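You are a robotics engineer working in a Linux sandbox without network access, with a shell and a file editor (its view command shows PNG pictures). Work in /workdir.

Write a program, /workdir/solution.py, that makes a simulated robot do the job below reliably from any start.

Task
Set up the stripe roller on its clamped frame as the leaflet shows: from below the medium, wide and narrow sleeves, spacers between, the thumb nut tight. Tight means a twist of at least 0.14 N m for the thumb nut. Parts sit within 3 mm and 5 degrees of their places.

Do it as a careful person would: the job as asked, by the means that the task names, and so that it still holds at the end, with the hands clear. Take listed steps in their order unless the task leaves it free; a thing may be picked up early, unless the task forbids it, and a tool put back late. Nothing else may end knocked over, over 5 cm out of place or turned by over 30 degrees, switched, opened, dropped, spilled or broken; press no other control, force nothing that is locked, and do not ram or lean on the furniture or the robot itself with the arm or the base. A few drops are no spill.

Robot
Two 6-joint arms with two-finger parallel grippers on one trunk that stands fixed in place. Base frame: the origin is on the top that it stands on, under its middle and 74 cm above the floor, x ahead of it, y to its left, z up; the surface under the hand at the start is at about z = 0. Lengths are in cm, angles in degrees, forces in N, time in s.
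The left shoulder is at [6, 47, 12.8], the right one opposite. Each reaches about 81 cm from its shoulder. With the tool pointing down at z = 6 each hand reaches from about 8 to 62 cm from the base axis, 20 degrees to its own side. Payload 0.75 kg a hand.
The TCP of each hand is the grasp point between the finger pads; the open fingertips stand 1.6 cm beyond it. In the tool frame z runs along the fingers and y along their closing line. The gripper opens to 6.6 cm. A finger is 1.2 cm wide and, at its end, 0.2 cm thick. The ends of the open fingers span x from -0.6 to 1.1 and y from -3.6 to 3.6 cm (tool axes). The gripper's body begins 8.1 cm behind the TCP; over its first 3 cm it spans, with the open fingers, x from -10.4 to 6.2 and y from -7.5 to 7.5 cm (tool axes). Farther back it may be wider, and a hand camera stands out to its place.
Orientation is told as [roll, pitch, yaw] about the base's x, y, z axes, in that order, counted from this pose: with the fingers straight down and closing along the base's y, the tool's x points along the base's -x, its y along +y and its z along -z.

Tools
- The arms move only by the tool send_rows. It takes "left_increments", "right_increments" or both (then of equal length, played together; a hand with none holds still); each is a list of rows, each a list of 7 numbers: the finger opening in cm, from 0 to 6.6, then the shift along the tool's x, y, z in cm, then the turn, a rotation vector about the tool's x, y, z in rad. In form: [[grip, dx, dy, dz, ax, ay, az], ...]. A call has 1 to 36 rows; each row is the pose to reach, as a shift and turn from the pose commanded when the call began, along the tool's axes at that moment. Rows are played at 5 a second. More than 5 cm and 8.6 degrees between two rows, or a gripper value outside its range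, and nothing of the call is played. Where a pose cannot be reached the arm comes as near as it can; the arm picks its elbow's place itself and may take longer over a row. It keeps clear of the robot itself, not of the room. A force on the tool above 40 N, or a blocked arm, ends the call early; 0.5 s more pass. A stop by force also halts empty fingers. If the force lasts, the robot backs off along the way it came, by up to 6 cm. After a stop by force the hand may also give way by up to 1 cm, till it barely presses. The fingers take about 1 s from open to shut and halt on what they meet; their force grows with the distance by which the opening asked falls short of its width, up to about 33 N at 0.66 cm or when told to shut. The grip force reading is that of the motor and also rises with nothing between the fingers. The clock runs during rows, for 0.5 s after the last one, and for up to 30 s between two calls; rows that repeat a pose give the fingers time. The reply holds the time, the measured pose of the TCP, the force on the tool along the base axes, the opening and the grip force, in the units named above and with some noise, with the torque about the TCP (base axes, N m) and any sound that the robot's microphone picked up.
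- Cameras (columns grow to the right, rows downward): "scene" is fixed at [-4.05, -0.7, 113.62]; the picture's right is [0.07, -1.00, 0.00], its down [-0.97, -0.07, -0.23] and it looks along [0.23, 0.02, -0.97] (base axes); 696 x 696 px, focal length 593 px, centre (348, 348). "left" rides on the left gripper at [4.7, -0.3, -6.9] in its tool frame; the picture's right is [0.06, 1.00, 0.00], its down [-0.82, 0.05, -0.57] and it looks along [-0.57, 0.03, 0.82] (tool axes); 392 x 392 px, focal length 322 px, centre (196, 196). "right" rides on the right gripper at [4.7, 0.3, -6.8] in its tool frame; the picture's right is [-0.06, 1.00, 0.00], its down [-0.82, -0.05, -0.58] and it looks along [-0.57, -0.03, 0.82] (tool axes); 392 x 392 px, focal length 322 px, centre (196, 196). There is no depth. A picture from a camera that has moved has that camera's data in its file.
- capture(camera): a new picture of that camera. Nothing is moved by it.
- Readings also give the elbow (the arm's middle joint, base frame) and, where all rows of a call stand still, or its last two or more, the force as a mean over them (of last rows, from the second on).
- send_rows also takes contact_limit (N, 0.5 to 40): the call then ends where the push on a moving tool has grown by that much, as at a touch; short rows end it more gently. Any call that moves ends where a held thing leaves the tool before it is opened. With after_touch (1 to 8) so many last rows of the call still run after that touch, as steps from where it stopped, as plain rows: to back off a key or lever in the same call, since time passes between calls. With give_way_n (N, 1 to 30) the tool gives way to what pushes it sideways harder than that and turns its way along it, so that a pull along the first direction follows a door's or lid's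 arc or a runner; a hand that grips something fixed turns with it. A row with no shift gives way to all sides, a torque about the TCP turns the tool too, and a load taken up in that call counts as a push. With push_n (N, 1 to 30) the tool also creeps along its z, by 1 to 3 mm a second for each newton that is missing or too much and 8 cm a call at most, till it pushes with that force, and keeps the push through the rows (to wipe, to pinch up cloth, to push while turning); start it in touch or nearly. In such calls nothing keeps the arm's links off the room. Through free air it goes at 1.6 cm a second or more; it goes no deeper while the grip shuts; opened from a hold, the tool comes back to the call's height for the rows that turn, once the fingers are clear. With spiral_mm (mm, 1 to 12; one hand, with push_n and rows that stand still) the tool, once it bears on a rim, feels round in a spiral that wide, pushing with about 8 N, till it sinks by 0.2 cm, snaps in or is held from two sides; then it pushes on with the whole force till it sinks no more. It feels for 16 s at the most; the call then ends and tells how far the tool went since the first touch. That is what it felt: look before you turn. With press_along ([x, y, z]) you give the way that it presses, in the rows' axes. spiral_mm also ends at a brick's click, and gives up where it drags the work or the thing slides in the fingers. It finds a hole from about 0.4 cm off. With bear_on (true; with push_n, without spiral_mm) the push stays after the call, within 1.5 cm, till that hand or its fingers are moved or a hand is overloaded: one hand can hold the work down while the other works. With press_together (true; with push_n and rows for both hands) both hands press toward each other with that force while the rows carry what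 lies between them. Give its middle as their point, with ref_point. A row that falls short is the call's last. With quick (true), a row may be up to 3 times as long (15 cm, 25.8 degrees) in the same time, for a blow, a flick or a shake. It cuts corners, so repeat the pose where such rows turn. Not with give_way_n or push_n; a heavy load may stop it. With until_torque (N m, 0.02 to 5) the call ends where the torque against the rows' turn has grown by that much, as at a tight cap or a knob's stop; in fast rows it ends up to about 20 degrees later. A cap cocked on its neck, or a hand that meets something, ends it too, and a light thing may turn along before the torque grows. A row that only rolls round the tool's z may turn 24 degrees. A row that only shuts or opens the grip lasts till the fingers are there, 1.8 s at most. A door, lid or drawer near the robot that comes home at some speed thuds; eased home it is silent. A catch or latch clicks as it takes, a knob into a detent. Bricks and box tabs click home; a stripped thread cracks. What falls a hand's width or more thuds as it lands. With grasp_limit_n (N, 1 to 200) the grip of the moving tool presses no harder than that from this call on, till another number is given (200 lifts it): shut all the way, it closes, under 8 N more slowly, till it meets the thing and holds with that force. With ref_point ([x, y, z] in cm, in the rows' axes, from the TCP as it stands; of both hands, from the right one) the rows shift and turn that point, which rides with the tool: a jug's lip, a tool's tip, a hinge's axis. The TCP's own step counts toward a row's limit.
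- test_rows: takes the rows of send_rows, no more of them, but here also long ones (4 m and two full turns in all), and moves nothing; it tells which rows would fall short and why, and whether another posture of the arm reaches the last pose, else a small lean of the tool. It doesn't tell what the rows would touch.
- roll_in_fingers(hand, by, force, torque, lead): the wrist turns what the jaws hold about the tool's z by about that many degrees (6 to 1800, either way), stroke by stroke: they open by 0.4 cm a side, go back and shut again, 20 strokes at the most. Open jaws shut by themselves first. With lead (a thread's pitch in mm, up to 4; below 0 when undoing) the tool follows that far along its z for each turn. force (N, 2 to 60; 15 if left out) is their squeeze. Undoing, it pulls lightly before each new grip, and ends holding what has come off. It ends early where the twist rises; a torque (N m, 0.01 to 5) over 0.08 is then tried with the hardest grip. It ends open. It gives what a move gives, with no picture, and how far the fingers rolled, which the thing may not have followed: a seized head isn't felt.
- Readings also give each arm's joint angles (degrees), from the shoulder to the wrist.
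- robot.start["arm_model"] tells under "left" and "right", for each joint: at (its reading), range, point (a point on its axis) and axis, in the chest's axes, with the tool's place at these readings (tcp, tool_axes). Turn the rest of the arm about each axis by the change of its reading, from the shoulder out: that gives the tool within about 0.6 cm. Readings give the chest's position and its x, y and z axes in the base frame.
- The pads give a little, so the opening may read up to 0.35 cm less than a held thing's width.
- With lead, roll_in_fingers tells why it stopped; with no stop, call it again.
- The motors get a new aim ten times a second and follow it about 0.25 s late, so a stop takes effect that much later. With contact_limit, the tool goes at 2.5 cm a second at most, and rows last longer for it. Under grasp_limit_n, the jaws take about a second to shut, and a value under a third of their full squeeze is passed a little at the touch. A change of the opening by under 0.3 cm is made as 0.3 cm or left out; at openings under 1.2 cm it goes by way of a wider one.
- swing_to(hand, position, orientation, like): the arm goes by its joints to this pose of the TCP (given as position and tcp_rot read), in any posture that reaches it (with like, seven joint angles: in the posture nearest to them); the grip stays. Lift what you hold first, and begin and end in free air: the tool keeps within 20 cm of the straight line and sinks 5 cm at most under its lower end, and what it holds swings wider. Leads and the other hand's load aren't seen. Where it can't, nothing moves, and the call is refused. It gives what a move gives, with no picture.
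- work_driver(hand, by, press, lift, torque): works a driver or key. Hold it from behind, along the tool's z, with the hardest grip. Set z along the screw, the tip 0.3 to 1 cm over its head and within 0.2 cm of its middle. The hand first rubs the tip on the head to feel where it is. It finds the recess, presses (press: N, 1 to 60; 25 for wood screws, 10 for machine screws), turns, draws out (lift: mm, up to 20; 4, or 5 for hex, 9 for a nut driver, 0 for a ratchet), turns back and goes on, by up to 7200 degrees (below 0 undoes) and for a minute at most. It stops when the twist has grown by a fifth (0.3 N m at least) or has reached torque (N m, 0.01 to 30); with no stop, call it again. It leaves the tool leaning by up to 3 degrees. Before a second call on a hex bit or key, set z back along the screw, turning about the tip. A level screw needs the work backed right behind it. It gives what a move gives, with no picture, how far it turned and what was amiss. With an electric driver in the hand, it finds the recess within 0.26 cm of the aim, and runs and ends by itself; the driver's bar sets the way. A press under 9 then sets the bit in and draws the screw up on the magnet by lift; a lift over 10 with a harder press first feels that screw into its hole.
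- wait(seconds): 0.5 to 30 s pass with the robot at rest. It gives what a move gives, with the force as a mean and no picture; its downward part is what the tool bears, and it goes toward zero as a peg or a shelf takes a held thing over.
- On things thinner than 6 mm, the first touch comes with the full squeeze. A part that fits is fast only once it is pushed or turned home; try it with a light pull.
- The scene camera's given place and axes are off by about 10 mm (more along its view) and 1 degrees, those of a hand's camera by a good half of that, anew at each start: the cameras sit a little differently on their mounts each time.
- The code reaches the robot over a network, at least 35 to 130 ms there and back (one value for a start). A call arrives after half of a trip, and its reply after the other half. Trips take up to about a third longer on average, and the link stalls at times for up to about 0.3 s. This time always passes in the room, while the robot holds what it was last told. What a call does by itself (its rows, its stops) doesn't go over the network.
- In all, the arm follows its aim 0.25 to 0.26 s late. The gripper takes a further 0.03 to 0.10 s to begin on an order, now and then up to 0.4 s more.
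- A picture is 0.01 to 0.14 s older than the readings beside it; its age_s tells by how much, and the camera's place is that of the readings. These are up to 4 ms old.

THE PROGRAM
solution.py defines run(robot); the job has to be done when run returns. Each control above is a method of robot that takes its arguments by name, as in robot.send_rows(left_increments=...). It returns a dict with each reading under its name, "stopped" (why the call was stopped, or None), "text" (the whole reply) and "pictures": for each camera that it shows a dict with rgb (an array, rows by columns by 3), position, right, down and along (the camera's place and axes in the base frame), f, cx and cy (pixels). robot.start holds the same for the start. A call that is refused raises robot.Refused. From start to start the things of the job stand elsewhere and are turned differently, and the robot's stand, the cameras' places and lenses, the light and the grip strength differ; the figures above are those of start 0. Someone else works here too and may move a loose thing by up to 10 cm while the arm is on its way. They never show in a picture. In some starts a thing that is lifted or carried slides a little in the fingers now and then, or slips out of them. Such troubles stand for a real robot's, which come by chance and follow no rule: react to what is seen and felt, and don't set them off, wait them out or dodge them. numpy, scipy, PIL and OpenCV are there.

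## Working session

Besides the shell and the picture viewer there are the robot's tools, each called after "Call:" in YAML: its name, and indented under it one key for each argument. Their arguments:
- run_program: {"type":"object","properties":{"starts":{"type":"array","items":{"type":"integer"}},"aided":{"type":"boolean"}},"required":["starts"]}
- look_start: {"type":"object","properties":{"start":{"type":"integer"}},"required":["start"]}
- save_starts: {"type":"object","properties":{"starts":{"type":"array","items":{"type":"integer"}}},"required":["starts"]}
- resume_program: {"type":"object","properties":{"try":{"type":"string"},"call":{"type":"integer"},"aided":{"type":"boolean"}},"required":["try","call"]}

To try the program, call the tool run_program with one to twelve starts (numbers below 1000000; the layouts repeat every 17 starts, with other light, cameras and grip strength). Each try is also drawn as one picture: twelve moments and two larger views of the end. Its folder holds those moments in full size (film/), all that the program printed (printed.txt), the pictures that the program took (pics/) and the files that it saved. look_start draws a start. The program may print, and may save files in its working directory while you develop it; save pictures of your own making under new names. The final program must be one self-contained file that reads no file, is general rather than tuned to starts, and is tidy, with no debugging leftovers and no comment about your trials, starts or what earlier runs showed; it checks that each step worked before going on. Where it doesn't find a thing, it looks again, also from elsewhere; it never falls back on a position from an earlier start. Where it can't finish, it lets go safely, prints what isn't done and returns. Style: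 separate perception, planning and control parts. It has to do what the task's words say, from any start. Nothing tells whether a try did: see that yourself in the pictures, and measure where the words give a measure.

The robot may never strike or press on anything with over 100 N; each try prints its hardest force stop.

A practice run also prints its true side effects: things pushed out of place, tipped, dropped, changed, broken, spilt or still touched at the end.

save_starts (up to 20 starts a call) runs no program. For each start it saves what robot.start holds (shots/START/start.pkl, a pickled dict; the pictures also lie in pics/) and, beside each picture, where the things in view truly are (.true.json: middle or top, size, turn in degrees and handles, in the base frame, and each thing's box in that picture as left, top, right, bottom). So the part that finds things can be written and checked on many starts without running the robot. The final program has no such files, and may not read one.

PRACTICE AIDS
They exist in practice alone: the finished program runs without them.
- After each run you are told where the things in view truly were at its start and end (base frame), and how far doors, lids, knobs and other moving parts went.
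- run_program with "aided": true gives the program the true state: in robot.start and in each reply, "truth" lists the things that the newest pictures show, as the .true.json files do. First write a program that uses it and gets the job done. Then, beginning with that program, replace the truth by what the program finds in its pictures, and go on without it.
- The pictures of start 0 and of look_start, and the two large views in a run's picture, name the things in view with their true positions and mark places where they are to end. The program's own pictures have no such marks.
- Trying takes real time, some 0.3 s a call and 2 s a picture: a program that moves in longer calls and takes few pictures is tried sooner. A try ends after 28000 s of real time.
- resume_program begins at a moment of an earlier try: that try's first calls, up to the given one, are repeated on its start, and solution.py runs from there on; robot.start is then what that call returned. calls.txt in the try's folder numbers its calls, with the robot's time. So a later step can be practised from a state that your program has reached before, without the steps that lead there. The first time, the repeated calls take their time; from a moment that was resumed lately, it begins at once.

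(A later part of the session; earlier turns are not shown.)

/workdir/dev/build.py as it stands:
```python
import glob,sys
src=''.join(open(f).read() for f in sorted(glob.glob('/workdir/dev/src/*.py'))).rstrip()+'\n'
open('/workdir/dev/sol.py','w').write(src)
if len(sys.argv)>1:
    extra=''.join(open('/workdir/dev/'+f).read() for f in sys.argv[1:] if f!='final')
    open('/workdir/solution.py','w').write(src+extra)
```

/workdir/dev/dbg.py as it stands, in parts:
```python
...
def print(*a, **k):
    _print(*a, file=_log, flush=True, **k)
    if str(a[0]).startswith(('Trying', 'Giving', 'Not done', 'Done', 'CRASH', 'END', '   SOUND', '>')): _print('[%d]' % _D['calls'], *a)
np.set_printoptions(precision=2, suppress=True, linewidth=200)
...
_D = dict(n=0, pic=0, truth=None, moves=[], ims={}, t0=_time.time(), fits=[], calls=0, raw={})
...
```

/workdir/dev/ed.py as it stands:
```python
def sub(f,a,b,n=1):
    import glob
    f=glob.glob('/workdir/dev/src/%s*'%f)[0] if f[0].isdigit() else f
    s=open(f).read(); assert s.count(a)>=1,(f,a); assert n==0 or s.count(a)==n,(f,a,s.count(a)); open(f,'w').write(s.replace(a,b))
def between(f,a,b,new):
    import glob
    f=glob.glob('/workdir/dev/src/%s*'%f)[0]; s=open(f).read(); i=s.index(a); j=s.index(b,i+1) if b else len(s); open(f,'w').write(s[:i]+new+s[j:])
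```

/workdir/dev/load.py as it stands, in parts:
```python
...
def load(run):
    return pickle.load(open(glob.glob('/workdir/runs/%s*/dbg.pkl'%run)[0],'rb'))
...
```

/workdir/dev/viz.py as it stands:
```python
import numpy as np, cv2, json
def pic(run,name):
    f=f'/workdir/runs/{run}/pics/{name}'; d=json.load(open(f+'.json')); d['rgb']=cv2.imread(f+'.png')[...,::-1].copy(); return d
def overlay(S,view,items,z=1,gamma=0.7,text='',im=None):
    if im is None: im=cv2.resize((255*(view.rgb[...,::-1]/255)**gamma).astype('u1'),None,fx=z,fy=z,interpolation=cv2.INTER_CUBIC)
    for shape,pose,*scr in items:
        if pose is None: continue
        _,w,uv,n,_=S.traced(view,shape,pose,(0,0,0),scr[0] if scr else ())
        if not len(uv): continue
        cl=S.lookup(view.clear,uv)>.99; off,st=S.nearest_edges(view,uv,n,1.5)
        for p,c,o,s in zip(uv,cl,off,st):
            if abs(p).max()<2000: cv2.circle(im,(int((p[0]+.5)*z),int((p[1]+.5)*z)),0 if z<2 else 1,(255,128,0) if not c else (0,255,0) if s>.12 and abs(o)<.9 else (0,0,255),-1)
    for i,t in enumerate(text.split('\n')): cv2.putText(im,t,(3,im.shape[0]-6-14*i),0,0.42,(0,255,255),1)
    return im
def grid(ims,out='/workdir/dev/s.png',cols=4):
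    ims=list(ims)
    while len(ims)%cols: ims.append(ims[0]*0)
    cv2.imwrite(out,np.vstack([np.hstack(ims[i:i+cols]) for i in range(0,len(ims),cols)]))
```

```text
    fit = fit_with_care(view, roller_shape(self.room.fitted), guess, screens)
  File "solution.py", line 646, in fit_with_care
    fit = fit_shape(view, shape, guess, screens, 12, 150000)
  File "solution.py", line 2200, in <lambda>
    new = lambda *a, **k: f(old, *a, **k)
                          ~^^^^^^^^^^^^^^
TypeError: _() takes from 4 to 5 positional arguments but 7 were given

[8] END calls 8 real 35

start 26: the program ran to its end; ended at 81 s after 55 calls; force stops 0; side effects: none; picture: runs/027_start26/film.png
truly, at the start (base frame, cm): grey end cap middle [24.0, 12.7, 1.1], turned -98.0 degrees; orange end cap middle [12.9, -24.7, 1.1], turned 115.0 degrees; core tube middle [19.1, -14.2, 6.0], turned 56.0 degrees; medium roller sleeve middle [24.1, 22.4, 1.3], turned -115.0 degrees; blue spacer middle [24.3, -27.7, 1.2], turned -40.0 degrees; wide roller sleeve middle [40.6, 17.2, 2.1], turned 32.0 degrees; green spacer middle [36.4, -39.7, 0.7], turned 108.0 degrees; narrow roller sleeve middle [20.5, 31.5, 0.7], turned -156.0 degrees; thumb nut middle [39.1, 5.0, 0.8], turned -78.0 degrees; leaflet middle [60.0, 20.5, 13.3], turned -86.0 degrees
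truly, at the end (base frame, cm): grey end cap middle [35.5, -2.0, 5.3], turned -61.0 degrees; orange end cap middle [12.9, -24.7, 1.1], turned 115.0 degrees; core tube middle [19.1, -14.2, 6.0], turned 56.0 degrees; medium roller sleeve middle [24.1, 22.4, 1.3], turned -115.0 degrees; blue spacer middle [24.3, -27.7, 1.2], turned -40.0 degrees; wide roller sleeve middle [40.6, 17.2, 2.1], turned 32.0 degrees; green spacer middle [36.4, -39.7, 0.7], turned 108.0 degrees; narrow roller sleeve middle [20.5, 31.5, 0.7], turned -156.0 degrees; thumb nut middle [39.1, 5.0, 0.8], turned -78.0 degrees; leaflet middle [60.0, 20.5, 13.3], turned -86.0 degrees
f robot.start['time_s'] < 0.5: return old(robot)
                                           ~~~^^^^^^^
  File "solution.py", line 2175, in run
    job.run()
    ~~~~~~~^^
  File "solution.py", line 2159, in run
    persist(self.fit, part, [])
    ~~~~~~~^^^^^^^^^^^^^^^^^^^^
  File "solution.py", line 2200, in <lambda>
    new = lambda *a, **k: f(old, *a, **k)
                          ~^^^^^^^^^^^^^^
  File "solution.py", line 2319, in _
    return old(st, *a)
  File "solution.py", line 2166, in persist
    return step(*arguments, attempt)
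  File "solution.py", line 2315, in st
    try: return step(*b)
                ~~~~^^^^
  File "solution.py", line 2150, in fit
    self.carry_out(part, plan)
    ~~~~~~~~~~~~~~^^^^^^^^^^^^
  File "solution.py", line 2132, in carry_out
    return (self.screw_on if part is NUT else self.put_on)(arm, plan.put_azimuth)
           ~~~~~~~~~~~~~~~~~~~~~~~~~~~~~~~~~~~~~~~~~~~~~~~^^^^^^^^^^^^^^^^^^^^^^^
  File "solution.py", line 2200, in <lambda>
    new = lambda *a, **k: f(old, *a, **k)
                          ~^^^^^^^^^^^^^^
  File "solution.py", line 2299, in _
    _save(self); return old(self, *a, **k)
                        ~~~^^^^^^^^^^^^^^^
  File "solution.py", line 2200, in <lambda>
    new = lambda *a, **k: f(old, *a, **k)
                          ~^^^^^^^^^^^^^^
  File "solution.py", line 2279, in _
    r = old(self, *a, **k)
  File "solution.py", line 1992, in put_on
    self.check_seat(arm, part)
    ~~~~~~~~~~~~~~~^^^^^^^^^^^
  File "solution.py", line 1999, in check_seat
    pose = self.sight_on_rod(arm, part)
  File "solution.py", line 2200, in <lambda>
    new = lambda *a, **k: f(old, *a, **k)
                          ~^^^^^^^^^^^^^^
  File "solution.py", line 2262, in _
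    r = old(self, arm, part); print('SEAT', part.name, r and r.p - self.room.frame.p - part.seat * UP, _truth(part.name)); return r
  File "solution.py", line 1734, in sight_on_rod
    frame = self.sight_frame(arm, view, 0.6, [(part_shape(part), arm.frame.shifted(part.seat * UP))])
  File "solution.py", line 1725, in sight_frame
    fit = fit_with_care(view, roller_shape(self.room.fitted), guess, screens)
  File "solution.py", line 646, in fit_with_care
    fit = fit_shape(view, shape, guess, screens, 12, 150000)
  File "solution.py", line 2200, in <lambda>
    new = lambda *a, **k: f(old, *a, **k)
                          ~^^^^^^^^^^^^^^
TypeError: _() takes from 4 to 5 positional arguments but 7 were given

[55] END calls 55 real 103

start 27: the program ran to its end; ended at 121 s after 74 calls; force stops 0; side effects: sr core is still touched; picture: runs/027_start27/film.png
truly, at the start (base frame, cm): grey end cap middle [23.5, -5.8, 1.1], turned -139.0 degrees; orange end cap middle [29.0, -41.4, 1.1], turned 97.0 degrees; core tube middle [42.7, -30.1, 6.0], turned -121.0 degrees; medium roller sleeve middle [25.6, 11.4, 1.3], turned -113.0 degrees; blue spacer middle [28.0, -20.9, 1.2], turned -10.0 degrees; wide roller sleeve middle [35.8, 14.8, 2.1], turned -110.0 degrees; green spacer middle [18.8, -29.0, 0.7], turned -19.0 degrees; narrow roller sleeve middle [27.4, 30.3, 0.7], turned 78.0 degrees; thumb nut middle [31.1, 4.1, 0.8], turned -128.0 degrees; red tester pot middle [27.5, 65.0, 1.5], turned -85.0 degrees; blue tester pot middle [17.5, 66.0, 1.5], turned -110.0 degrees
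truly, at the end (base frame, cm): grey end cap middle [35.5, -7.0, 5.3], turned -108.0 degrees; orange end cap middle [29.0, -41.4, 1.1], turned 97.0 degrees; core tube middle [36.4, -6.2, 27.4], turned -131.0 degrees; medium roller sleeve middle [25.6, 11.4, 1.3], turned -113.0 degrees; blue spacer middle [28.0, -20.9, 1.2], turned -10.0 degrees; wide roller sleeve middle [35.8, 14.8, 2.1], turned -110.0 degrees; green spacer middle [18.8, -29.0, 0.7], turned -19.0 degrees; narrow roller sleeve middle [27.4, 30.3, 0.7], turned 78.0 degrees; leaflet middle [58.4, 11.2, 13.3], turned -99.0 degrees
es from 4 to 5 positional arguments but 7 were given

[74] CRASH Traceback (most recent call last):
  File "solution.py", line 2308, in _
    try: old(robot)
         ~~~^^^^^^^
  File "solution.py", line 2200, in <lambda>
    new = lambda *a, **k: f(old, *a, **k)
                          ~^^^^^^^^^^^^^^
  File "solution.py", line 2302, in _
    if robot.start['time_s'] < 0.5: return old(robot)
                                           ~~~^^^^^^^
  File "solution.py", line 2175, in run
    job.run()
    ~~~~~~~^^
  File "solution.py", line 2159, in run
    persist(self.fit, part, [])
    ~~~~~~~^^^^^^^^^^^^^^^^^^^^
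  File "solution.py", line 2200, in <lambda>
    new = lambda *a, **k: f(old, *a, **k)
                          ~^^^^^^^^^^^^^^
  File "solution.py", line 2319, in _
    return old(st, *a)
  File "solution.py", line 2166, in persist
    return step(*arguments, attempt)
  File "solution.py", line 2315, in st
    try: return step(*b)
                ~~~~^^^^
  File "solution.py", line 2150, in fit
    self.carry_out(part, plan)
    ~~~~~~~~~~~~~~^^^^^^^^^^^^
  File "solution.py", line 2132, in carry_out
    return (self.screw_on if part is NUT else self.put_on)(arm, plan.put_azimuth)
           ~~~~~~~~~~~~~~~~~~~~~~~~~~~~~~~~~~~~~~~~~~~~~~~^^^^^^^^^^^^^^^^^^^^^^^
  File "solution.py", line 2200, in <lambda>
    new = lambda *a, **k: f(old, *a, **k)
                          ~^^^^^^^^^^^^^^
  File "solution.py", line 2299, in _
    _save(self); return old(self, *a, **k)
                        ~~~^^^^^^^^^^^^^^^
  File "solution.py", line 2200, in <lambda>
    new = lambda *a, **k: f(old, *a, **k)
                          ~^^^^^^^^^^^^^^
  File "solution.py", line 2279, in _
    r = old(self, *a, **k)
  File "solution.py", line 1986, in put_on
    self.bring_over(arm, azimuth)
    ~~~~~~~~~~~~~~~^^^^^^^^^^^^^^
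  File "solution.py", line 1963, in bring_over
    self.sight_frame(self.other(arm), self.other(arm).look(), 0.7)
    ~~~~~~~~~~~~~~~~^^^^^^^^^^^^^^^^^^^^^^^^^^^^^^^^^^^^^^^^^^^^^^
  File "solution.py", line 1725, in sight_frame
    fit = fit_with_care(view, roller_shape(self.room.fitted), guess, screens)
  File "solution.py", line 646, in fit_with_care
    fit = fit_shape(view, shape, guess, screens, 12, 150000)
  File "solution.py", line 2200, in <lambda>
    new = lambda *a, **k: f(old, *a, **k)
                          ~^^^^^^^^^^^^^^
TypeError: _() takes from 4 to 5 positional arguments but 7 were given

[74] END calls 74 real 126

start 28: the program ran to its end; ended at 16 s after 8 calls; force stops 0; side effects: none; picture: runs/027_start28/film.png
truly, at the start (base frame, cm): grey end cap middle [4.8, -10.8, 1.1], turned -17.0 degrees; orange end cap middle [27.7, -26.6, 1.1], turned 149.0 degrees; core tube middle [36.9, -18.2, 6.0], turned 27.0 degrees; medium roller sleeve middle [15.0, 14.5, 1.3], turned -11.0 degrees; blue spacer middle [13.5, -11.7, 1.2], turned 24.0 degrees; wide roller sleeve middle [28.5, 20.8, 2.1], turned -110.0 degrees; green spacer middle [25.7, -36.4, 0.7], turned -60.0 degrees; narrow roller sleeve middle [29.3, 33.5, 0.7], turned -121.0 degrees; thumb nut middle [28.9, 8.3, 0.8], turned -54.0 degrees; leaflet middle [48.6, 22.8, 13.3], turned -102.0 degrees; right window middle [71.2, 55.3, 53.7], turned to 0.0 degrees (shut 0.0, open 40.0)
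truly, at the end (base frame, cm): grey end cap middle [4.8, -10.8, 1.1], turned -17.0 degrees; orange end cap middle [27.7, -26.6, 1.1], turned 149.0 degrees; core tube middle [36.9, -18.2, 6.0], turned 27.0 degrees; medium roller sleeve middle [15.0, 14.5, 1.3], turned -11.0 degrees; blue spacer middle [13.5, -11.7, 1.2], turned 24.0 degrees; wide roller sleeve middle [28.5, 20.8, 2.1], turned -110.0 degrees; green spacer middle [25.7, -36.4, 0.7], turned -60.0 degrees; narrow roller sleeve middle [29.3, 33.5, 0.7], turned -121.0 degrees; thumb nut middle [28.9, 8.3, 0.8], turned -54.0 degrees; leaflet middle [48.6, 22.8, 13.3], turned -102.0 degrees
truly, parts that move: right window turns from 0 (shut) to 40 (open) degrees: 0 at the start, 0 to 0 on the way, 0 at the end
b)
                ~~~~^^^^
  File "solution.py", line 2200, in <lambda>
    new = lambda *a, **k: f(old, *a, **k)
                          ~^^^^^^^^^^^^^^
  File "solution.py", line 2279, in _
    r = old(self, *a, **k)
  File "solution.py", line 1755, in get_ready
    self.sight_frame(arm, arm.look(), 1.8)
    ~~~~~~~~~~~~~~~~^^^^^^^^^^^^^^^^^^^^^^
  File "solution.py", line 1725, in sight_frame
    fit = fit_with_care(view, roller_shape(self.room.fitted), guess, screens)
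  File "solution.py", line 646, in fit_with_care
    fit = fit_shape(view, shape, guess, screens, 12, 150000)
  File "solution.py", line 2200, in <lambda>
    new = lambda *a, **k: f(old, *a, **k)
                          ~^^^^^^^^^^^^^^
TypeError: _() takes from 4 to 5 positional arguments but 7 were given

[8] CRASH Traceback (most recent call last):
  File "solution.py", line 2308, in _
    try: old(robot)
         ~~~^^^^^^^
  File "solution.py", line 2200, in <lambda>
    new = lambda *a, **k: f(old, *a, **k)
                          ~^^^^^^^^^^^^^^
  File "solution.py", line 2302, in _
    if robot.start['time_s'] < 0.5: return old(robot)
                                           ~~~^^^^^^^
  File "solution.py", line 2175, in run
    job.run()
    ~~~~~~~^^
  File "solution.py", line 2157, in run
    persist(self.get_ready)
    ~~~~~~~^^^^^^^^^^^^^^^^
  File "solution.py", line 2200, in <lambda>
    new = lambda *a, **k: f(old, *a, **k)
                          ~^^^^^^^^^^^^^^
  File "solution.py", line 2319, in _
    return old(st, *a)
  File "solution.py", line 2166, in persist
    return step(*arguments, attempt)
  File "solution.py", line 2315, in st
    try: return step(*b)
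                ~~~~^^^^
  File "solution.py", line 2200, in <lambda>
    new = lambda *a, **k: f(old, *a, **k)
                          ~^^^^^^^^^^^^^^
  File "solution.py", line 2279, in _
    r = old(self, *a, **k)
  File "solution.py", line 1755, in get_ready
    self.sight_frame(arm, arm.look(), 1.8)
    ~~~~~~~~~~~~~~~~^^^^^^^^^^^^^^^^^^^^^^
  File "solution.py", line 1725, in sight_frame
    fit = fit_with_care(view, roller_shape(self.room.fitted), guess, screens)
  File "solution.py", line 646, in fit_with_care
    fit = fit_shape(view, shape, guess, screens, 12, 150000)
  File "solution.py", line 2200, in <lambda>
    new = lambda *a, **k: f(old, *a, **k)
                          ~^^^^^^^^^^^^^^
TypeError: _() takes from 4 to 5 positional arguments but 7 were given

[8] END calls 8 real 35
```

```bash
cd /workdir/dev; cat > e.py <<'EOF'
from ed import *
sub('30','screens, 12, 150000)','screens, count=12, budget=150000)')
sub('/workdir/dev/dbg.py',"_print('[%d]' % _D['calls'], *a)","_print('[%d]' % _D['calls'], *(a if not a[0].startswith('CRASH') else (a[0], a[1][-160:])))")
EOF
python3 e.py; python3 build.py dbg.py; rm -rf ../runs/027_*; df -h /workdir | tail -1
```

```text
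/dev/vda        252G  4.6G   77G   6% /
```

Call:
run_program:
  starts: [17,18]
  aided: true

```text
start 17: the program ran to its end; ended at 816 s after 536 calls; force stops 0; side effects: none; picture: runs/028_start17/film.png
truly, at the start (base frame, cm): grey end cap middle [40.5, -6.0, 1.1], turned -124.0 degrees; orange end cap middle [39.2, -27.5, 1.1], turned -131.0 degrees; core tube middle [14.9, -20.5, 6.0], turned -80.0 degrees; medium roller sleeve middle [21.6, 13.5, 1.3], turned -122.0 degrees; blue spacer middle [22.4, -22.5, 1.2], turned 130.0 degrees; wide roller sleeve middle [33.5, 20.6, 2.1], turned 56.0 degrees; green spacer middle [19.4, -30.0, 0.7], turned -73.0 degrees; narrow roller sleeve middle [30.0, 32.1, 0.7], turned -69.0 degrees; thumb nut middle [35.5, 10.9, 0.8], turned 143.0 degrees; leaflet middle [51.8, 21.4, 13.3], turned -85.0 degrees
truly, at the end (base frame, cm): orange end cap middle [30.5, -2.0, 17.0], turned -130.0 degrees; medium roller sleeve middle [30.5, -1.9, 6.3], turned -158.0 degrees; blue spacer middle [30.5, -1.9, 8.8], turned -162.0 degrees; wide roller sleeve middle [30.5, -1.9, 12.1], turned 67.0 degrees; green spacer middle [30.5, -2.0, 14.9], turned -134.0 degrees; narrow roller sleeve middle [30.6, -2.0, 16.3], turned -68.0 degrees; thumb nut middle [30.5, -2.0, 18.9], turned 91.0 degrees; leaflet middle [51.8, 21.4, 13.3], turned -85.0 degrees; red tester pot middle [22.5, 70.0, 1.5], turned -85.0 degrees; right window middle [76.2, 55.3, 53.7], turned to 0.0 degrees (shut 0.0, open 40.0)
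truly, parts that move: right window turns from 0 (shut) to 40 (open) degrees: 0 at the start, 0 to 0 on the way, 0 at the end
[534] Done: all parts are on the rod and the thumb nut is tight.
[536] END calls 536 real 658

start 18: the program ran to its end; ended at 848 s after 518 calls; force stops 0; side effects: none; picture: runs/028_start18/film.png
truly, at the start (base frame, cm): grey end cap middle [12.7, 7.0, 1.1], turned 139.0 degrees; orange end cap middle [19.2, -8.8, 1.1], turned -143.0 degrees; core tube middle [41.4, -28.5, 6.0], turned -50.0 degrees; medium roller sleeve middle [15.4, 21.2, 1.3], turned -85.0 degrees; blue spacer middle [19.9, -21.7, 1.2], turned -16.0 degrees; green spacer middle [21.4, -37.8, 0.7], turned -17.0 degrees; narrow roller sleeve middle [30.7, 38.1, 0.7], turned -64.0 degrees; thumb nut middle [32.5, 10.8, 0.8], turned -135.0 degrees; red tester pot middle [22.5, 70.0, 1.5], turned -85.0 degrees; leaflet middle [51.8, 19.6, 13.3], turned -82.0 degrees
truly, at the end (base frame, cm): grey end cap middle [30.5, -2.0, 5.3], turned -174.0 degrees; orange end cap middle [30.5, -2.0, 17.0], turned -140.0 degrees; medium roller sleeve middle [30.5, -2.1, 6.3], turned -27.0 degrees; blue spacer middle [30.5, -2.1, 8.8], turned 46.0 degrees; wide roller sleeve middle [30.5, -2.1, 12.1], turned 108.0 degrees; green spacer middle [30.5, -2.1, 14.9], turned -97.0 degrees; narrow roller sleeve middle [30.5, -2.0, 16.3], turned -79.0 degrees; thumb nut middle [30.5, -2.0, 18.9], turned 176.0 degrees; leaflet middle [51.8, 19.6, 13.3], turned -82.0 degrees; red tester pot middle [22.5, 70.0, 1.5], turned -85.0 degrees
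[213] >search_rod wide sleeve None truth [([31.9, 22.2, 2.1], 0)]
[223] >search_table wide sleeve (array([31.17, 21.58,  0.03]), array([0.01, 0.01, 1.  ])) truth [([31.9, 22.2, 2.1], 0)]
[516] Done: all parts are on the rod and the thumb nut is tight.
[518] END calls 518 real 667
```

```bash
cd /workdir/dev; ls ../runs | tail -3; tail -c 300 ../solution.py; grep -n "room \|== " ../runs/028_start18/log.txt | cut -c1-250 | sed -n 1,30p
```

```text
026_start8
028_start17
028_start18
alls'], 'real %.0f' % (_time.time() - _D['t0']))
@_wrap(globals(), 'persist')
def _(old, step, *a):
    def st(*b):
        try: return step(*b)
        except Exception as e:
            if not isinstance(e, Trouble): print('CRASH caught', _tb.format_exc())
            raise
    return old(st, *a)
1:== get_ready call 0 sim 0 real 0
2:== survey call 0 sim 0 real 0
3:   room [31.33 -4.25  0.16] {'medium': [16.4, 19.3], 'narrow': [31.9, 36.2], 'orange': [20.1, -11.2], 'blue': [20.7, -24.3], 'green': [22.2, -40.7], 'core': [42.6, -31.5], 'thumb': [33.7, 8.4], 'grey': [13.5, 4.9]}
6:== survey call 3 sim 8 real 6
7:   room [31.33 -4.26  0.16] {'medium': [16.3, 19.3], 'narrow': [31.9, 36.2], 'orange': [20.1, -11.2], 'blue': [20.7, -24.3], 'green': [22.1, -40.7], 'core': [42.5, -31.5], 'thumb': [33.7, 8.4], 'grey': [13.5, 4.9]}
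22:== survey call 14 sim 34 real 26
23:   room [30.1  -1.78  0.  ] {'medium': [15.0, 21.8], 'narrow': [30.6, 38.7], 'orange': [18.8, -8.7], 'blue': [19.4, -21.7], 'green': [20.9, -38.1], 'core': [41.3, -28.9], 'thumb': [32.4, 11.0], 'grey': [12.2, 7.5]}
25:== pick call 15 sim 34 real 30
41:== put_on call 26 sim 51 real 40
112:== survey call 63 sim 104 real 83
113:   room [30.1  -1.78  0.  ] {'medium': [15.0, 21.8], 'narrow': [30.6, 38.7], 'orange': [18.8, -8.6], 'blue': [19.4, -21.7], 'green': [20.9, -38.1], 'core': [41.2, -28.9], 'thumb': [32.3, 11.0]}
115:== pick call 64 sim 104 real 85
132:== put_on call 75 sim 116 real 93
211:== survey call 119 sim 190 real 143
212:   room [30.1  -1.78  0.  ] {'medium': [15.0, 21.8], 'narrow': [30.6, 38.7], 'orange': [18.8, -8.7], 'blue': [19.4, -21.7], 'green': [20.9, -38.1], 'thumb': [32.3, 11.0]}
214:== pick call 120 sim 190 real 147
230:== put_on call 130 sim 207 real 157
309:== survey call 167 sim 258 real 197
310:   room [30.1  -1.78  0.  ] {'narrow': [30.6, 38.7], 'orange': [18.8, -8.6], 'blue': [19.4, -21.7], 'green': [20.9, -38.1], 'thumb': [32.3, 11.0]}
312:== pick call 168 sim 258 real 199
327:== put_on call 177 sim 272 real 208
390:== survey call 208 sim 325 real 257
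391:   room [30.1  -1.78  0.  ] {'narrow': [30.6, 38.7], 'orange': [18.8, -8.7], 'green': [20.8, -38.1], 'thumb': [32.3, 11.0]}
392:== search_rod call 209 sim 325 real 258
404:== search_table call 213 sim 336 real 267
418:== pick call 224 sim 373 real 290
437:== put_on call 237 sim 387 real 299
507:== survey call 273 sim 445 real 355
508:   room [30.1  -1.78  0.  ] {'narrow': [30.6, 38.7], 'orange': [18.8, -8.7], 'green': [20.9, -38.1], 'thumb': [32.3, 11.0]}
510:== pick call 274 sim 445 real 357
```

Call:
run_program:
  starts: [19,20,21,22,23,24,25,26,27,28]
  aided: true

```text
start 19: the program ran to its end; ended at 761 s after 530 calls; force stops 0; side effects: none; picture: runs/029_start19/film.png
truly, at the start (base frame, cm): grey end cap middle [31.6, 30.6, 1.1], turned 178.0 degrees; orange end cap middle [47.3, -13.5, 1.1], turned 17.0 degrees; core tube middle [27.0, -32.1, 6.0], turned -84.0 degrees; medium roller sleeve middle [25.2, 20.9, 1.3], turned 91.0 degrees; blue spacer middle [18.1, -12.6, 1.2], turned 151.0 degrees; wide roller sleeve middle [28.5, 11.2, 2.1], turned 171.0 degrees; green spacer middle [39.3, -41.4, 0.7], turned 25.0 degrees; narrow roller sleeve middle [36.3, 42.2, 0.7], turned 55.0 degrees; thumb nut middle [27.5, 1.8, 0.8], turned -63.0 degrees; leaflet middle [52.8, 23.6, 13.3], turned -91.0 degrees; red tester pot middle [27.5, 70.0, 1.5], turned -85.0 degrees
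truly, at the end (base frame, cm): orange end cap middle [35.5, -2.0, 17.0], turned -31.0 degrees; medium roller sleeve middle [35.5, -2.0, 6.4], turned 116.0 degrees; blue spacer middle [35.5, -1.9, 8.8], turned 171.0 degrees; wide roller sleeve middle [35.4, -1.9, 12.1], turned 170.0 degrees; green spacer middle [35.5, -1.9, 14.9], turned 94.0 degrees; narrow roller sleeve middle [35.5, -2.0, 16.3], turned -27.0 degrees; thumb nut middle [35.5, -2.0, 18.9], turned -33.0 degrees; leaflet middle [52.8, 23.6, 13.3], turned -91.0 degrees; red tester pot middle [27.5, 70.0, 1.5], turned -85.0 degrees
[528] Done: all parts are on the rod and the thumb nut is tight.
[530] END calls 530 real 687

start 20: the program ran to its end; ended at 777 s after 523 calls; force stops 0; side effects: none; picture: runs/029_start20/film.png
truly, at the start (base frame, cm): grey end cap middle [27.5, 7.0, 1.1], turned 141.0 degrees; orange end cap middle [13.1, 2.0, 1.1], turned 167.0 degrees; core tube middle [16.2, -16.5, 6.0], turned 148.0 degrees; medium roller sleeve middle [15.3, 10.2, 1.3], turned -88.0 degrees; blue spacer middle [23.4, -9.7, 1.2], turned -27.0 degrees; wide roller sleeve middle [35.7, 20.6, 2.1], turned -179.0 degrees; green spacer middle [31.6, -30.8, 0.7], turned -45.0 degrees; narrow roller sleeve middle [17.5, 23.3, 0.7], turned -136.0 degrees; thumb nut middle [28.1, 13.9, 0.8], turned 44.0 degrees; leaflet middle [53.2, 12.6, 13.3], turned -97.0 degrees; right window middle [76.2, 55.3, 53.7], turned to 0.0 degrees (shut 0.0, open 40.0)
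truly, at the end (base frame, cm): orange end cap middle [30.5, -2.0, 17.0], turned 128.0 degrees; medium roller sleeve middle [30.6, -2.0, 6.3], turned -100.0 degrees; blue spacer middle [30.6, -2.0, 8.8], turned 32.0 degrees; wide roller sleeve middle [30.6, -2.0, 12.1], turned -170.0 degrees; green spacer middle [30.6, -2.0, 14.9], turned -54.0 degrees; narrow roller sleeve middle [30.6, -2.0, 16.3], turned -106.0 degrees; thumb nut middle [30.5, -2.0, 18.9], turned 5.0 degrees; leaflet middle [53.2, 12.6, 13.3], turned -97.0 degrees
truly, parts that move: right window turns from 0 (shut) to 40 (open) degrees: 0 at the start, 0 to 0 on the way, 0 at the end
[521] Done: all parts are on the rod and the thumb nut is tight.
[523] END calls 523 real 704

start 21: the program ran to its end; ended at 923 s after 574 calls; force stops 0; side effects: none; picture: runs/029_start21/film.png
truly, at the start (base frame, cm): grey end cap middle [36.5, -15.6, 1.1], turned -7.0 degrees; orange end cap middle [5.9, -10.9, 1.1], turned 98.0 degrees; core tube middle [19.0, -35.8, 6.0], turned -124.0 degrees; medium roller sleeve middle [10.2, 14.1, 1.3], turned -117.0 degrees; blue spacer middle [15.8, -5.8, 1.2], turned -78.0 degrees; wide roller sleeve middle [21.4, 12.1, 2.1], turned -111.0 degrees; green spacer middle [18.6, -16.6, 0.7], turned 127.0 degrees; narrow roller sleeve middle [21.7, 32.4, 0.7], turned 13.0 degrees; thumb nut middle [33.1, 0.5, 0.8], turned -67.0 degrees; leaflet middle [47.0, 21.1, 13.3], turned -90.0 degrees; right window middle [71.2, 55.3, 53.7], turned to 0.0 degrees (shut 0.0, open 40.0)
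truly, at the end (base frame, cm): orange end cap middle [25.5, -2.0, 17.0], turned 44.0 degrees; medium roller sleeve middle [25.5, -2.0, 6.3], turned -132.0 degrees; blue spacer middle [25.5, -2.0, 8.8], turned -55.0 degrees; wide roller sleeve middle [25.6, -2.0, 12.1], turned -84.0 degrees; green spacer middle [25.5, -2.0, 14.9], turned -173.0 degrees; narrow roller sleeve middle [25.6, -2.0, 16.3], turned -14.0 degrees; thumb nut middle [25.5, -2.0, 18.9], turned -153.0 degrees; leaflet middle [47.0, 21.1, 13.3], turned -90.0 degrees; right window middle [71.2, 55.3, 53.7], turned to 0.0 degrees (shut 0.0, open 40.0)
truly, parts that move: right window turns from 0 (shut) to 40 (open) degrees: 0 at the start, 0 to 0 on the way, 0 at the end
[297] >search_rod narrow sleeve None truth [([21.7, 32.4, 0.7], 0)]
[319] >search_table narrow sleeve (array([21.59, 32.24,  0.13]), array([-0.03,  0.04,  1.  ])) truth [([21.7, 32.4, 0.7], 0)]
[455] >search_rod thumb nut None truth [([33.1, 0.5, 0.8], 0)]
[458] >search_table thumb nut (array([32.94,  0.4 ,  0.04]), array([-0.02,  0.02,  1.  ])) truth [([33.1, 0.5, 0.8], 0)]
[572] Done: all parts are on the rod and the thumb nut is tight.
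[574] END calls 574 real 802

start 22: the program ran to its end; ended at 1176 s after 560 calls; force stops 0; side effects: none; picture: runs/029_start22/film.png
truly, at the start (base frame, cm): grey end cap middle [16.9, 8.2, 1.1], turned 59.0 degrees; orange end cap middle [11.9, -0.1, 1.1], turned -61.0 degrees; core tube middle [36.0, -23.7, 6.0], turned 80.0 degrees; medium roller sleeve middle [14.7, 16.6, 1.3], turned -78.0 degrees; blue spacer middle [11.1, -8.0, 1.2], turned 72.0 degrees; wide roller sleeve middle [28.5, 22.1, 2.1], turned -95.0 degrees; green spacer middle [22.0, -26.2, 0.7], turned 117.0 degrees; narrow roller sleeve middle [18.7, 32.4, 0.7], turned -171.0 degrees; thumb nut middle [27.3, 6.1, 0.8], turned 154.0 degrees; leaflet middle [43.3, 12.9, 13.3], turned -91.0 degrees; right window middle [71.2, 55.3, 53.7], turned to 0.0 degrees (shut 0.0, open 40.0)
truly, at the end (base frame, cm): orange end cap middle [11.9, -0.1, 1.1], turned -61.0 degrees; core tube middle [25.5, -2.0, 11.1], turned 87.0 degrees; medium roller sleeve middle [25.5, -2.0, 6.4], turned -102.0 degrees; wide roller sleeve middle [25.5, -2.0, 12.1], turned -146.0 degrees; green spacer middle [25.5, -2.0, 14.9], turned -38.0 degrees; narrow roller sleeve middle [18.7, 32.4, 0.7], turned -171.0 degrees; thumb nut middle [27.3, 6.1, 0.8], turned 154.0 degrees; leaflet middle [43.3, 12.9, 13.3], turned -91.0 degrees; right window middle [71.2, 55.3, 53.7], turned to 0.0 degrees (shut 0.0, open 40.0)
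truly, parts that move: right window turns from 0 (shut) to 40 (open) degrees: 0 at the start, 0 to 0 on the way, 0 at the end
[245]    SOUND[245] ['heard: thud']
[246] Trying again: the right arm was stopped: stopped in row 19 (right hand): the held thing left the tool; the commanded pose is now the measured one
[252] >search_rod green spacer None truth [([32.8, -16.7, 0.7], 0)]
[255] >search_table green spacer (array([ 32.84, -16.34,   0.03]), array([-0.01,  0.01,  1.  ])) truth [([32.8, -16.7, 0.7], 0)]
[301] >search_rod narrow sleeve None truth [([18.7, 32.4, 0.7], 0)]
[339] >search_table narrow sleeve None truth [([18.7, 32.4, 0.7], 0)]
[340] Trying again: the narrow sleeve is not to be seen
[345] >search_rod narrow sleeve None truth [([18.7, 32.4, 0.7], 0)]
[383] >search_table narrow sleeve None truth [([18.7, 32.4, 0.7], 0)]
[384] Trying again: the narrow sleeve is not to be seen
[389] >search_rod narrow sleeve None truth [([18.7, 32.4, 0.7], 0)]
[427] >search_table narrow sleeve None truth [([18.7, 32.4, 0.7], 0)]
[428] Trying again: the narrow sleeve is not to be seen
[433] >search_rod narrow sleeve None truth [([18.7, 32.4, 0.7], 0)]
[471] >search_table narrow sleeve None truth [([18.7, 32.4, 0.7], 0)]
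[472] Trying again: the narrow sleeve is not to be seen
[477] >search_rod narrow sleeve None truth [([18.7, 32.4, 0.7], 0)]
[515] >search_table narrow sleeve None truth [([18.7, 32.4, 0.7], 0)]
[516] Trying again: the narrow sleeve is not to be seen
[521] >search_rod narrow sleeve None truth [([18.7, 32.4, 0.7], 0)]
[559] >search_table narrow sleeve None truth [([18.7, 32.4, 0.7], 0)]
[560] Not done: the narrow sleeve is not to be seen. Still to be fitted: narrow sleeve, orange end cap, thumb nut.
[560] END calls 560 real 932

start 23: the program ran to its end; ended at 995 s after 659 calls; force stops 0; side effects: none; picture: runs/029_start23/film.png
truly, at the start (base frame, cm): grey end cap middle [16.8, 28.6, 1.1], turned -28.0 degrees; orange end cap middle [25.6, 7.7, 1.1], turned -18.0 degrees; core tube middle [42.0, -14.8, 6.0], turned 162.0 degrees; medium roller sleeve middle [16.7, 17.7, 1.3], turned 13.0 degrees; blue spacer middle [26.7, -6.5, 1.2], turned 105.0 degrees; wide roller sleeve middle [37.5, 22.3, 2.1], turned 16.0 degrees; green spacer middle [20.5, -36.3, 0.7], turned -44.0 degrees; narrow roller sleeve middle [29.1, 37.8, 0.7], turned -145.0 degrees; thumb nut middle [33.5, 4.1, 0.8], turned -16.0 degrees; red tester pot middle [27.5, 70.0, 1.5], turned -85.0 degrees; leaflet middle [55.1, 13.7, 13.3], turned -85.0 degrees
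truly, at the end (base frame, cm): orange end cap middle [35.5, -1.9, 17.0], turned -10.0 degrees; medium roller sleeve middle [35.4, -2.0, 6.3], turned 54.0 degrees; blue spacer middle [35.4, -2.0, 8.8], turned 74.0 degrees; wide roller sleeve middle [35.4, -2.0, 12.1], turned 28.0 degrees; green spacer middle [35.4, -2.0, 14.9], turned -80.0 degrees; narrow roller sleeve middle [35.4, -2.0, 16.3], turned 167.0 degrees; thumb nut middle [35.5, -2.0, 18.9], turned -52.0 degrees; red tester pot middle [27.5, 70.0, 1.5], turned -85.0 degrees; leaflet middle [55.1, 13.7, 13.3], turned -85.0 degrees
[25] Trying again: the left arm was stopped: stopped in row 4 (left hand): the held thing left the tool; the commanded pose is now the measured one
[31] >search_rod grey end cap None truth [([16.9, 28.4, 1.1], 0)]
[69] >search_table grey end cap (array([16.71, 28.52,  0.06]), array([0.02, 0.02, 1.  ])) truth [([16.9, 28.4, 1.1], 0)]
[120] Trying again: the grey end cap is not on its seat
[127] >search_rod grey end cap (array([35.3 , -1.98,  4.48]), array([-0.01, -0.01,  1.  ])) truth [([35.5, -2.0, 5.3], 0)]
[315] Trying again: the green spacer is not where it was
[364]    SOUND[364] ['heard: thud']
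[366] Trying again: the left arm was stopped: stopped in row 15 (left hand): the held thing left the tool; the commanded pose is now the measured one
[372] >search_rod narrow sleeve None truth [([34.2, 17.8, 0.7], 0)]
[375] >search_table narrow sleeve (array([33.58, 17.38,  0.1 ]), array([-0.02,  0.03,  1.  ])) truth [([34.2, 17.8, 0.7], 0)]
[657] Done: all parts are on the rod and the thumb nut is tight.
[659] END calls 659 real 865

start 24: the program ran to its end; ended at 809 s after 519 calls; force stops 0; side effects: none; picture: runs/029_start24/film.png
truly, at the start (base frame, cm): grey end cap middle [11.8, -14.8, 1.1], turned 8.0 degrees; orange end cap middle [47.7, -13.0, 1.1], turned 51.0 degrees; core tube middle [10.9, -31.6, 6.0], turned 26.0 degrees; medium roller sleeve middle [26.9, 18.8, 1.3], turned 160.0 degrees; blue spacer middle [21.1, -28.7, 1.2], turned -125.0 degrees; wide roller sleeve middle [31.1, 8.0, 2.1], turned -59.0 degrees; green spacer middle [22.1, -45.9, 0.7], turned 128.0 degrees; narrow roller sleeve middle [27.6, 32.4, 0.7], turned -43.0 degrees; thumb nut middle [39.1, 5.2, 0.8], turned -95.0 degrees; leaflet middle [57.1, 16.6, 13.3], turned -81.0 degrees
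truly, at the end (base frame, cm): grey end cap middle [35.5, -7.0, 5.3], turned 43.0 degrees; orange end cap middle [35.5, -7.0, 17.0], turned 66.0 degrees; medium roller sleeve middle [35.5, -7.0, 6.3], turned -157.0 degrees; blue spacer middle [35.5, -7.0, 8.8], turned -173.0 degrees; wide roller sleeve middle [35.5, -7.0, 12.1], turned -51.0 degrees; green spacer middle [35.4, -7.0, 14.9], turned -49.0 degrees; narrow roller sleeve middle [35.4, -6.9, 16.3], turned -18.0 degrees; thumb nut middle [35.5, -7.0, 18.9], turned -159.0 degrees; leaflet middle [57.1, 16.6, 13.3], turned -81.0 degrees
[77] >search_rod core tube None truth [([10.9, -31.6, 6.0], 0)]
[80] >search_table core tube (array([ 10.53, -31.22,   0.04]), array([-0.  , -0.02,  1.  ])) truth [([10.9, -31.6, 6.0], 0)]
[517] Done: all parts are on the rod and the thumb nut is tight.
[519] END calls 519 real 703

start 25: the program ran to its end; ended at 1106 s after 633 calls; force stops 0; side effects: none; picture: runs/029_start25/film.png
truly, at the start (base frame, cm): grey end cap middle [13.0, 0.8, 1.1], turned 101.0 degrees; orange end cap middle [41.8, -30.0, 1.1], turned -53.0 degrees; core tube middle [36.6, -1.0, 6.0], turned 70.0 degrees; medium roller sleeve middle [31.9, 22.3, 1.3], turned -77.0 degrees; blue spacer middle [23.4, -24.3, 1.2], turned 146.0 degrees; wide roller sleeve middle [22.8, 12.3, 2.1], turned -60.0 degrees; green spacer middle [11.9, -31.3, 0.7], turned 127.0 degrees; narrow roller sleeve middle [19.7, 32.8, 0.7], turned 139.0 degrees; thumb nut middle [31.1, 13.7, 0.8], turned -141.0 degrees; leaflet middle [50.9, 28.5, 13.3], turned -97.0 degrees; red tester pot middle [22.5, 70.0, 1.5], turned -85.0 degrees
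truly, at the end (base frame, cm): orange end cap middle [30.5, -2.0, 17.0], turned -48.0 degrees; medium roller sleeve middle [30.5, -2.0, 6.3], turned -56.0 degrees; blue spacer middle [30.6, -2.0, 8.8], turned -132.0 degrees; wide roller sleeve middle [30.5, -2.0, 12.1], turned -61.0 degrees; green spacer middle [30.5, -2.0, 14.9], turned -129.0 degrees; narrow roller sleeve middle [30.5, -2.0, 16.3], turned 94.0 degrees; thumb nut middle [30.5, -2.0, 18.9], turned 167.0 degrees; leaflet middle [50.9, 28.5, 13.3], turned -97.0 degrees; red tester pot middle [22.5, 70.0, 1.5], turned -85.0 degrees
truly, parts that move: green mailer tuck flap turns from 90 (shut) to 0 (open) degrees: -0 at the start, -0 to -0 on the way, -0 at the end; right window turns from 0 (shut) to 40 (open) degrees: 0 at the start, 0 to 0 on the way, 0 at the end
[19] Trying again: the grey end cap is not where it was
[25] Trying again: the grey end cap is not where it was
[31] >search_rod grey end cap None truth [([13.0, 0.8, 1.1], 0)]
[34] >search_table grey end cap (array([13.52,  1.25,  0.04]), array([-0.  , -0.02,  1.  ])) truth [([13.0, 0.8, 1.1], 0)]
[343]    SOUND[343] ['heard: thud']
[344] Trying again: the left arm was stopped: stopped in row 17 (left hand): the held thing left the tool; the commanded pose is now the measured one
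[350] >search_rod narrow sleeve None truth [([24.4, 25.9, 0.7], 0)]
[353] >search_table narrow sleeve (array([24.67, 26.19,  0.11]), array([-0.03,  0.03,  1.  ])) truth [([24.4, 25.9, 0.7], 0)]
[462] Trying again: the thumb nut is not where it was
[468] Trying again: the thumb nut is not where it was
[474] >search_rod thumb nut None truth [([13.8, -8.3, 0.8], 0)]
[499] >search_table thumb nut (array([14.45, -8.12,  1.01]), array([-0.16,  0.72,  0.68])) truth [([13.8, -8.3, 0.8], 0)]
[508] Trying again: the thumb nut is not where it was
[514] >search_rod thumb nut None truth [([13.8, -8.3, 0.8], 0)]
[520] >search_table thumb nut (array([13.78, -7.89,  0.03]), array([-0.01, -0.02,  1.  ])) truth [([13.8, -8.3, 0.8], 0)]
[631] Done: all parts are on the rod and the thumb nut is tight.
[633] END calls 633 real 910

start 26: the program ran to its end; ended at 767 s after 496 calls; force stops 0; side effects: none; picture: runs/029_start26/film.png
truly, at the start (base frame, cm): grey end cap middle [24.0, 12.7, 1.1], turned -98.0 degrees; orange end cap middle [12.9, -24.7, 1.1], turned 115.0 degrees; core tube middle [19.1, -14.2, 6.0], turned 56.0 degrees; medium roller sleeve middle [24.1, 22.4, 1.3], turned -115.0 degrees; blue spacer middle [24.3, -27.7, 1.2], turned -40.0 degrees; wide roller sleeve middle [40.6, 17.2, 2.1], turned 32.0 degrees; green spacer middle [36.4, -39.7, 0.7], turned 108.0 degrees; narrow roller sleeve middle [20.5, 31.5, 0.7], turned -156.0 degrees; thumb nut middle [39.1, 5.0, 0.8], turned -78.0 degrees; leaflet middle [60.0, 20.5, 13.3], turned -86.0 degrees
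truly, at the end (base frame, cm): orange end cap middle [35.5, -2.0, 17.0], turned 31.0 degrees; medium roller sleeve middle [35.5, -2.1, 6.3], turned -87.0 degrees; blue spacer middle [35.5, -2.1, 8.8], turned -71.0 degrees; wide roller sleeve middle [35.6, -2.1, 12.1], turned 33.0 degrees; green spacer middle [35.5, -2.1, 14.9], turned -179.0 degrees; narrow roller sleeve middle [35.5, -2.0, 16.3], turned -98.0 degrees; thumb nut middle [35.5, -2.0, 18.9], turned -114.0 degrees; leaflet middle [60.0, 20.5, 13.3], turned -86.0 degrees
[58] Trying again: the grey end cap is not on its seat
[65] >search_rod grey end cap (array([35.98, -2.45,  4.57]), array([-0.01, -0.02,  1.  ])) truth [([35.5, -2.0, 5.3], 0)]
[494] Done: all parts are on the rod and the thumb nut is tight.
[496] END calls 496 real 680

start 27: the program ran to its end; ended at 775 s after 503 calls; force stops 0; side effects: none; picture: runs/029_start27/film.png
truly, at the start (base frame, cm): grey end cap middle [23.5, -5.8, 1.1], turned -139.0 degrees; orange end cap middle [29.0, -41.4, 1.1], turned 97.0 degrees; core tube middle [42.7, -30.1, 6.0], turned -121.0 degrees; medium roller sleeve middle [25.6, 11.4, 1.3], turned -113.0 degrees; blue spacer middle [28.0, -20.9, 1.2], turned -10.0 degrees; wide roller sleeve middle [35.8, 14.8, 2.1], turned -110.0 degrees; green spacer middle [18.8, -29.0, 0.7], turned -19.0 degrees; narrow roller sleeve middle [27.4, 30.3, 0.7], turned 78.0 degrees; thumb nut middle [31.1, 4.1, 0.8], turned -128.0 degrees; red tester pot middle [27.5, 65.0, 1.5], turned -85.0 degrees; blue tester pot middle [17.5, 66.0, 1.5], turned -110.0 degrees
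truly, at the end (base frame, cm): orange end cap middle [35.5, -7.0, 17.0], turned 118.0 degrees; medium roller sleeve middle [35.5, -7.0, 6.3], turned -145.0 degrees; blue spacer middle [35.6, -6.9, 8.8], turned 3.0 degrees; wide roller sleeve middle [35.5, -6.9, 12.1], turned -154.0 degrees; green spacer middle [35.5, -6.9, 14.9], turned -89.0 degrees; narrow roller sleeve middle [35.5, -6.9, 16.3], turned 95.0 degrees; thumb nut middle [35.5, -7.0, 18.9], turned -147.0 degrees; red tester pot middle [27.5, 65.0, 1.5], turned -85.0 degrees; leaflet middle [58.4, 11.2, 13.3], turned -99.0 degrees
[67] Trying again: the grey end cap is not on its seat
[74] >search_rod grey end cap (array([35.67, -6.82,  4.59]), array([-0.01, -0.01,  1.  ])) truth [([35.5, -7.0, 5.3], 0)]
[175] Trying again: the blue spacer is not where it was
[501] Done: all parts are on the rod and the thumb nut is tight.
[503] END calls 503 real 687

start 28: the program ran to its end; ended at 833 s after 528 calls; force stops 0; side effects: none; picture: runs/029_start28/film.png
truly, at the start (base frame, cm): grey end cap middle [4.8, -10.8, 1.1], turned -17.0 degrees; orange end cap middle [27.7, -26.6, 1.1], turned 149.0 degrees; core tube middle [36.9, -18.2, 6.0], turned 27.0 degrees; medium roller sleeve middle [15.0, 14.5, 1.3], turned -11.0 degrees; blue spacer middle [13.5, -11.7, 1.2], turned 24.0 degrees; wide roller sleeve middle [28.5, 20.8, 2.1], turned -110.0 degrees; green spacer middle [25.7, -36.4, 0.7], turned -60.0 degrees; narrow roller sleeve middle [29.3, 33.5, 0.7], turned -121.0 degrees; thumb nut middle [28.9, 8.3, 0.8], turned -54.0 degrees; leaflet middle [48.6, 22.8, 13.3], turned -102.0 degrees; right window middle [71.2, 55.3, 53.7], turned to 0.0 degrees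 (shut 0.0, open 40.0)
truly, at the end (base frame, cm): orange end cap middle [25.5, -2.0, 17.0], turned 122.0 degrees; medium roller sleeve middle [25.6, -2.0, 6.3], turned -28.0 degrees; blue spacer middle [25.5, -2.0, 8.8], turned 47.0 degrees; wide roller sleeve middle [25.5, -2.0, 12.1], turned -103.0 degrees; green spacer middle [25.5, -2.0, 14.9], turned -31.0 degrees; narrow roller sleeve middle [25.6, -2.0, 16.3], turned 170.0 degrees; thumb nut middle [25.5, -2.0, 18.9], turned -150.0 degrees; leaflet middle [48.6, 22.8, 13.3], turned -102.0 degrees; right window middle [71.2, 55.3, 53.7], turned to 0.0 degrees (shut 0.0, open 40.0)
truly, parts that move: right window turns from 0 (shut) to 40 (open) degrees: 0 at the start, 0 to 0 on the way, 0 at the end
[213] Trying again: the wide sleeve is not where it was
[526] Done: all parts are on the rod and the thumb nut is tight.
[528] END calls 528 real 742
```

```bash
cd /workdir/dev
cp -r src src_029; cat > sc.py <<'EOF'
import sys,pickle,glob,cv2,numpy as np
ims=[]
for a in sys.argv[1:]:
    r,n=a.split(':'); D=pickle.load(open('/workdir/runs/%s_start%s/dbg.pkl'%tuple(r.split('.')),'rb'))
    k=min([k for k in D['raw'] if 'scene' in k],key=lambda k:abs(int(k.split('_')[0])-int(n)))
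    im=cv2.imdecode(D['raw'][k]['rgb'],1)[:,:,::-1][130:600,80:616].copy(); cv2.putText(im,r+' '+k,(5,20),0,.6,(0,0,255),2); ims.append(im)
cols=min(3,len(ims))
while len(ims)%cols: ims.append(ims[0]*0)
cv2.imwrite('/workdir/dev/s.png',np.vstack([np.hstack(ims[i:i+cols]) for i in range(0,len(ims),cols)]))
EOF
python3 sc.py 028.18:209 029.21:293 029.22:297 029.24:73 029.21:451 029.25:15
```

```text
(no output)
```

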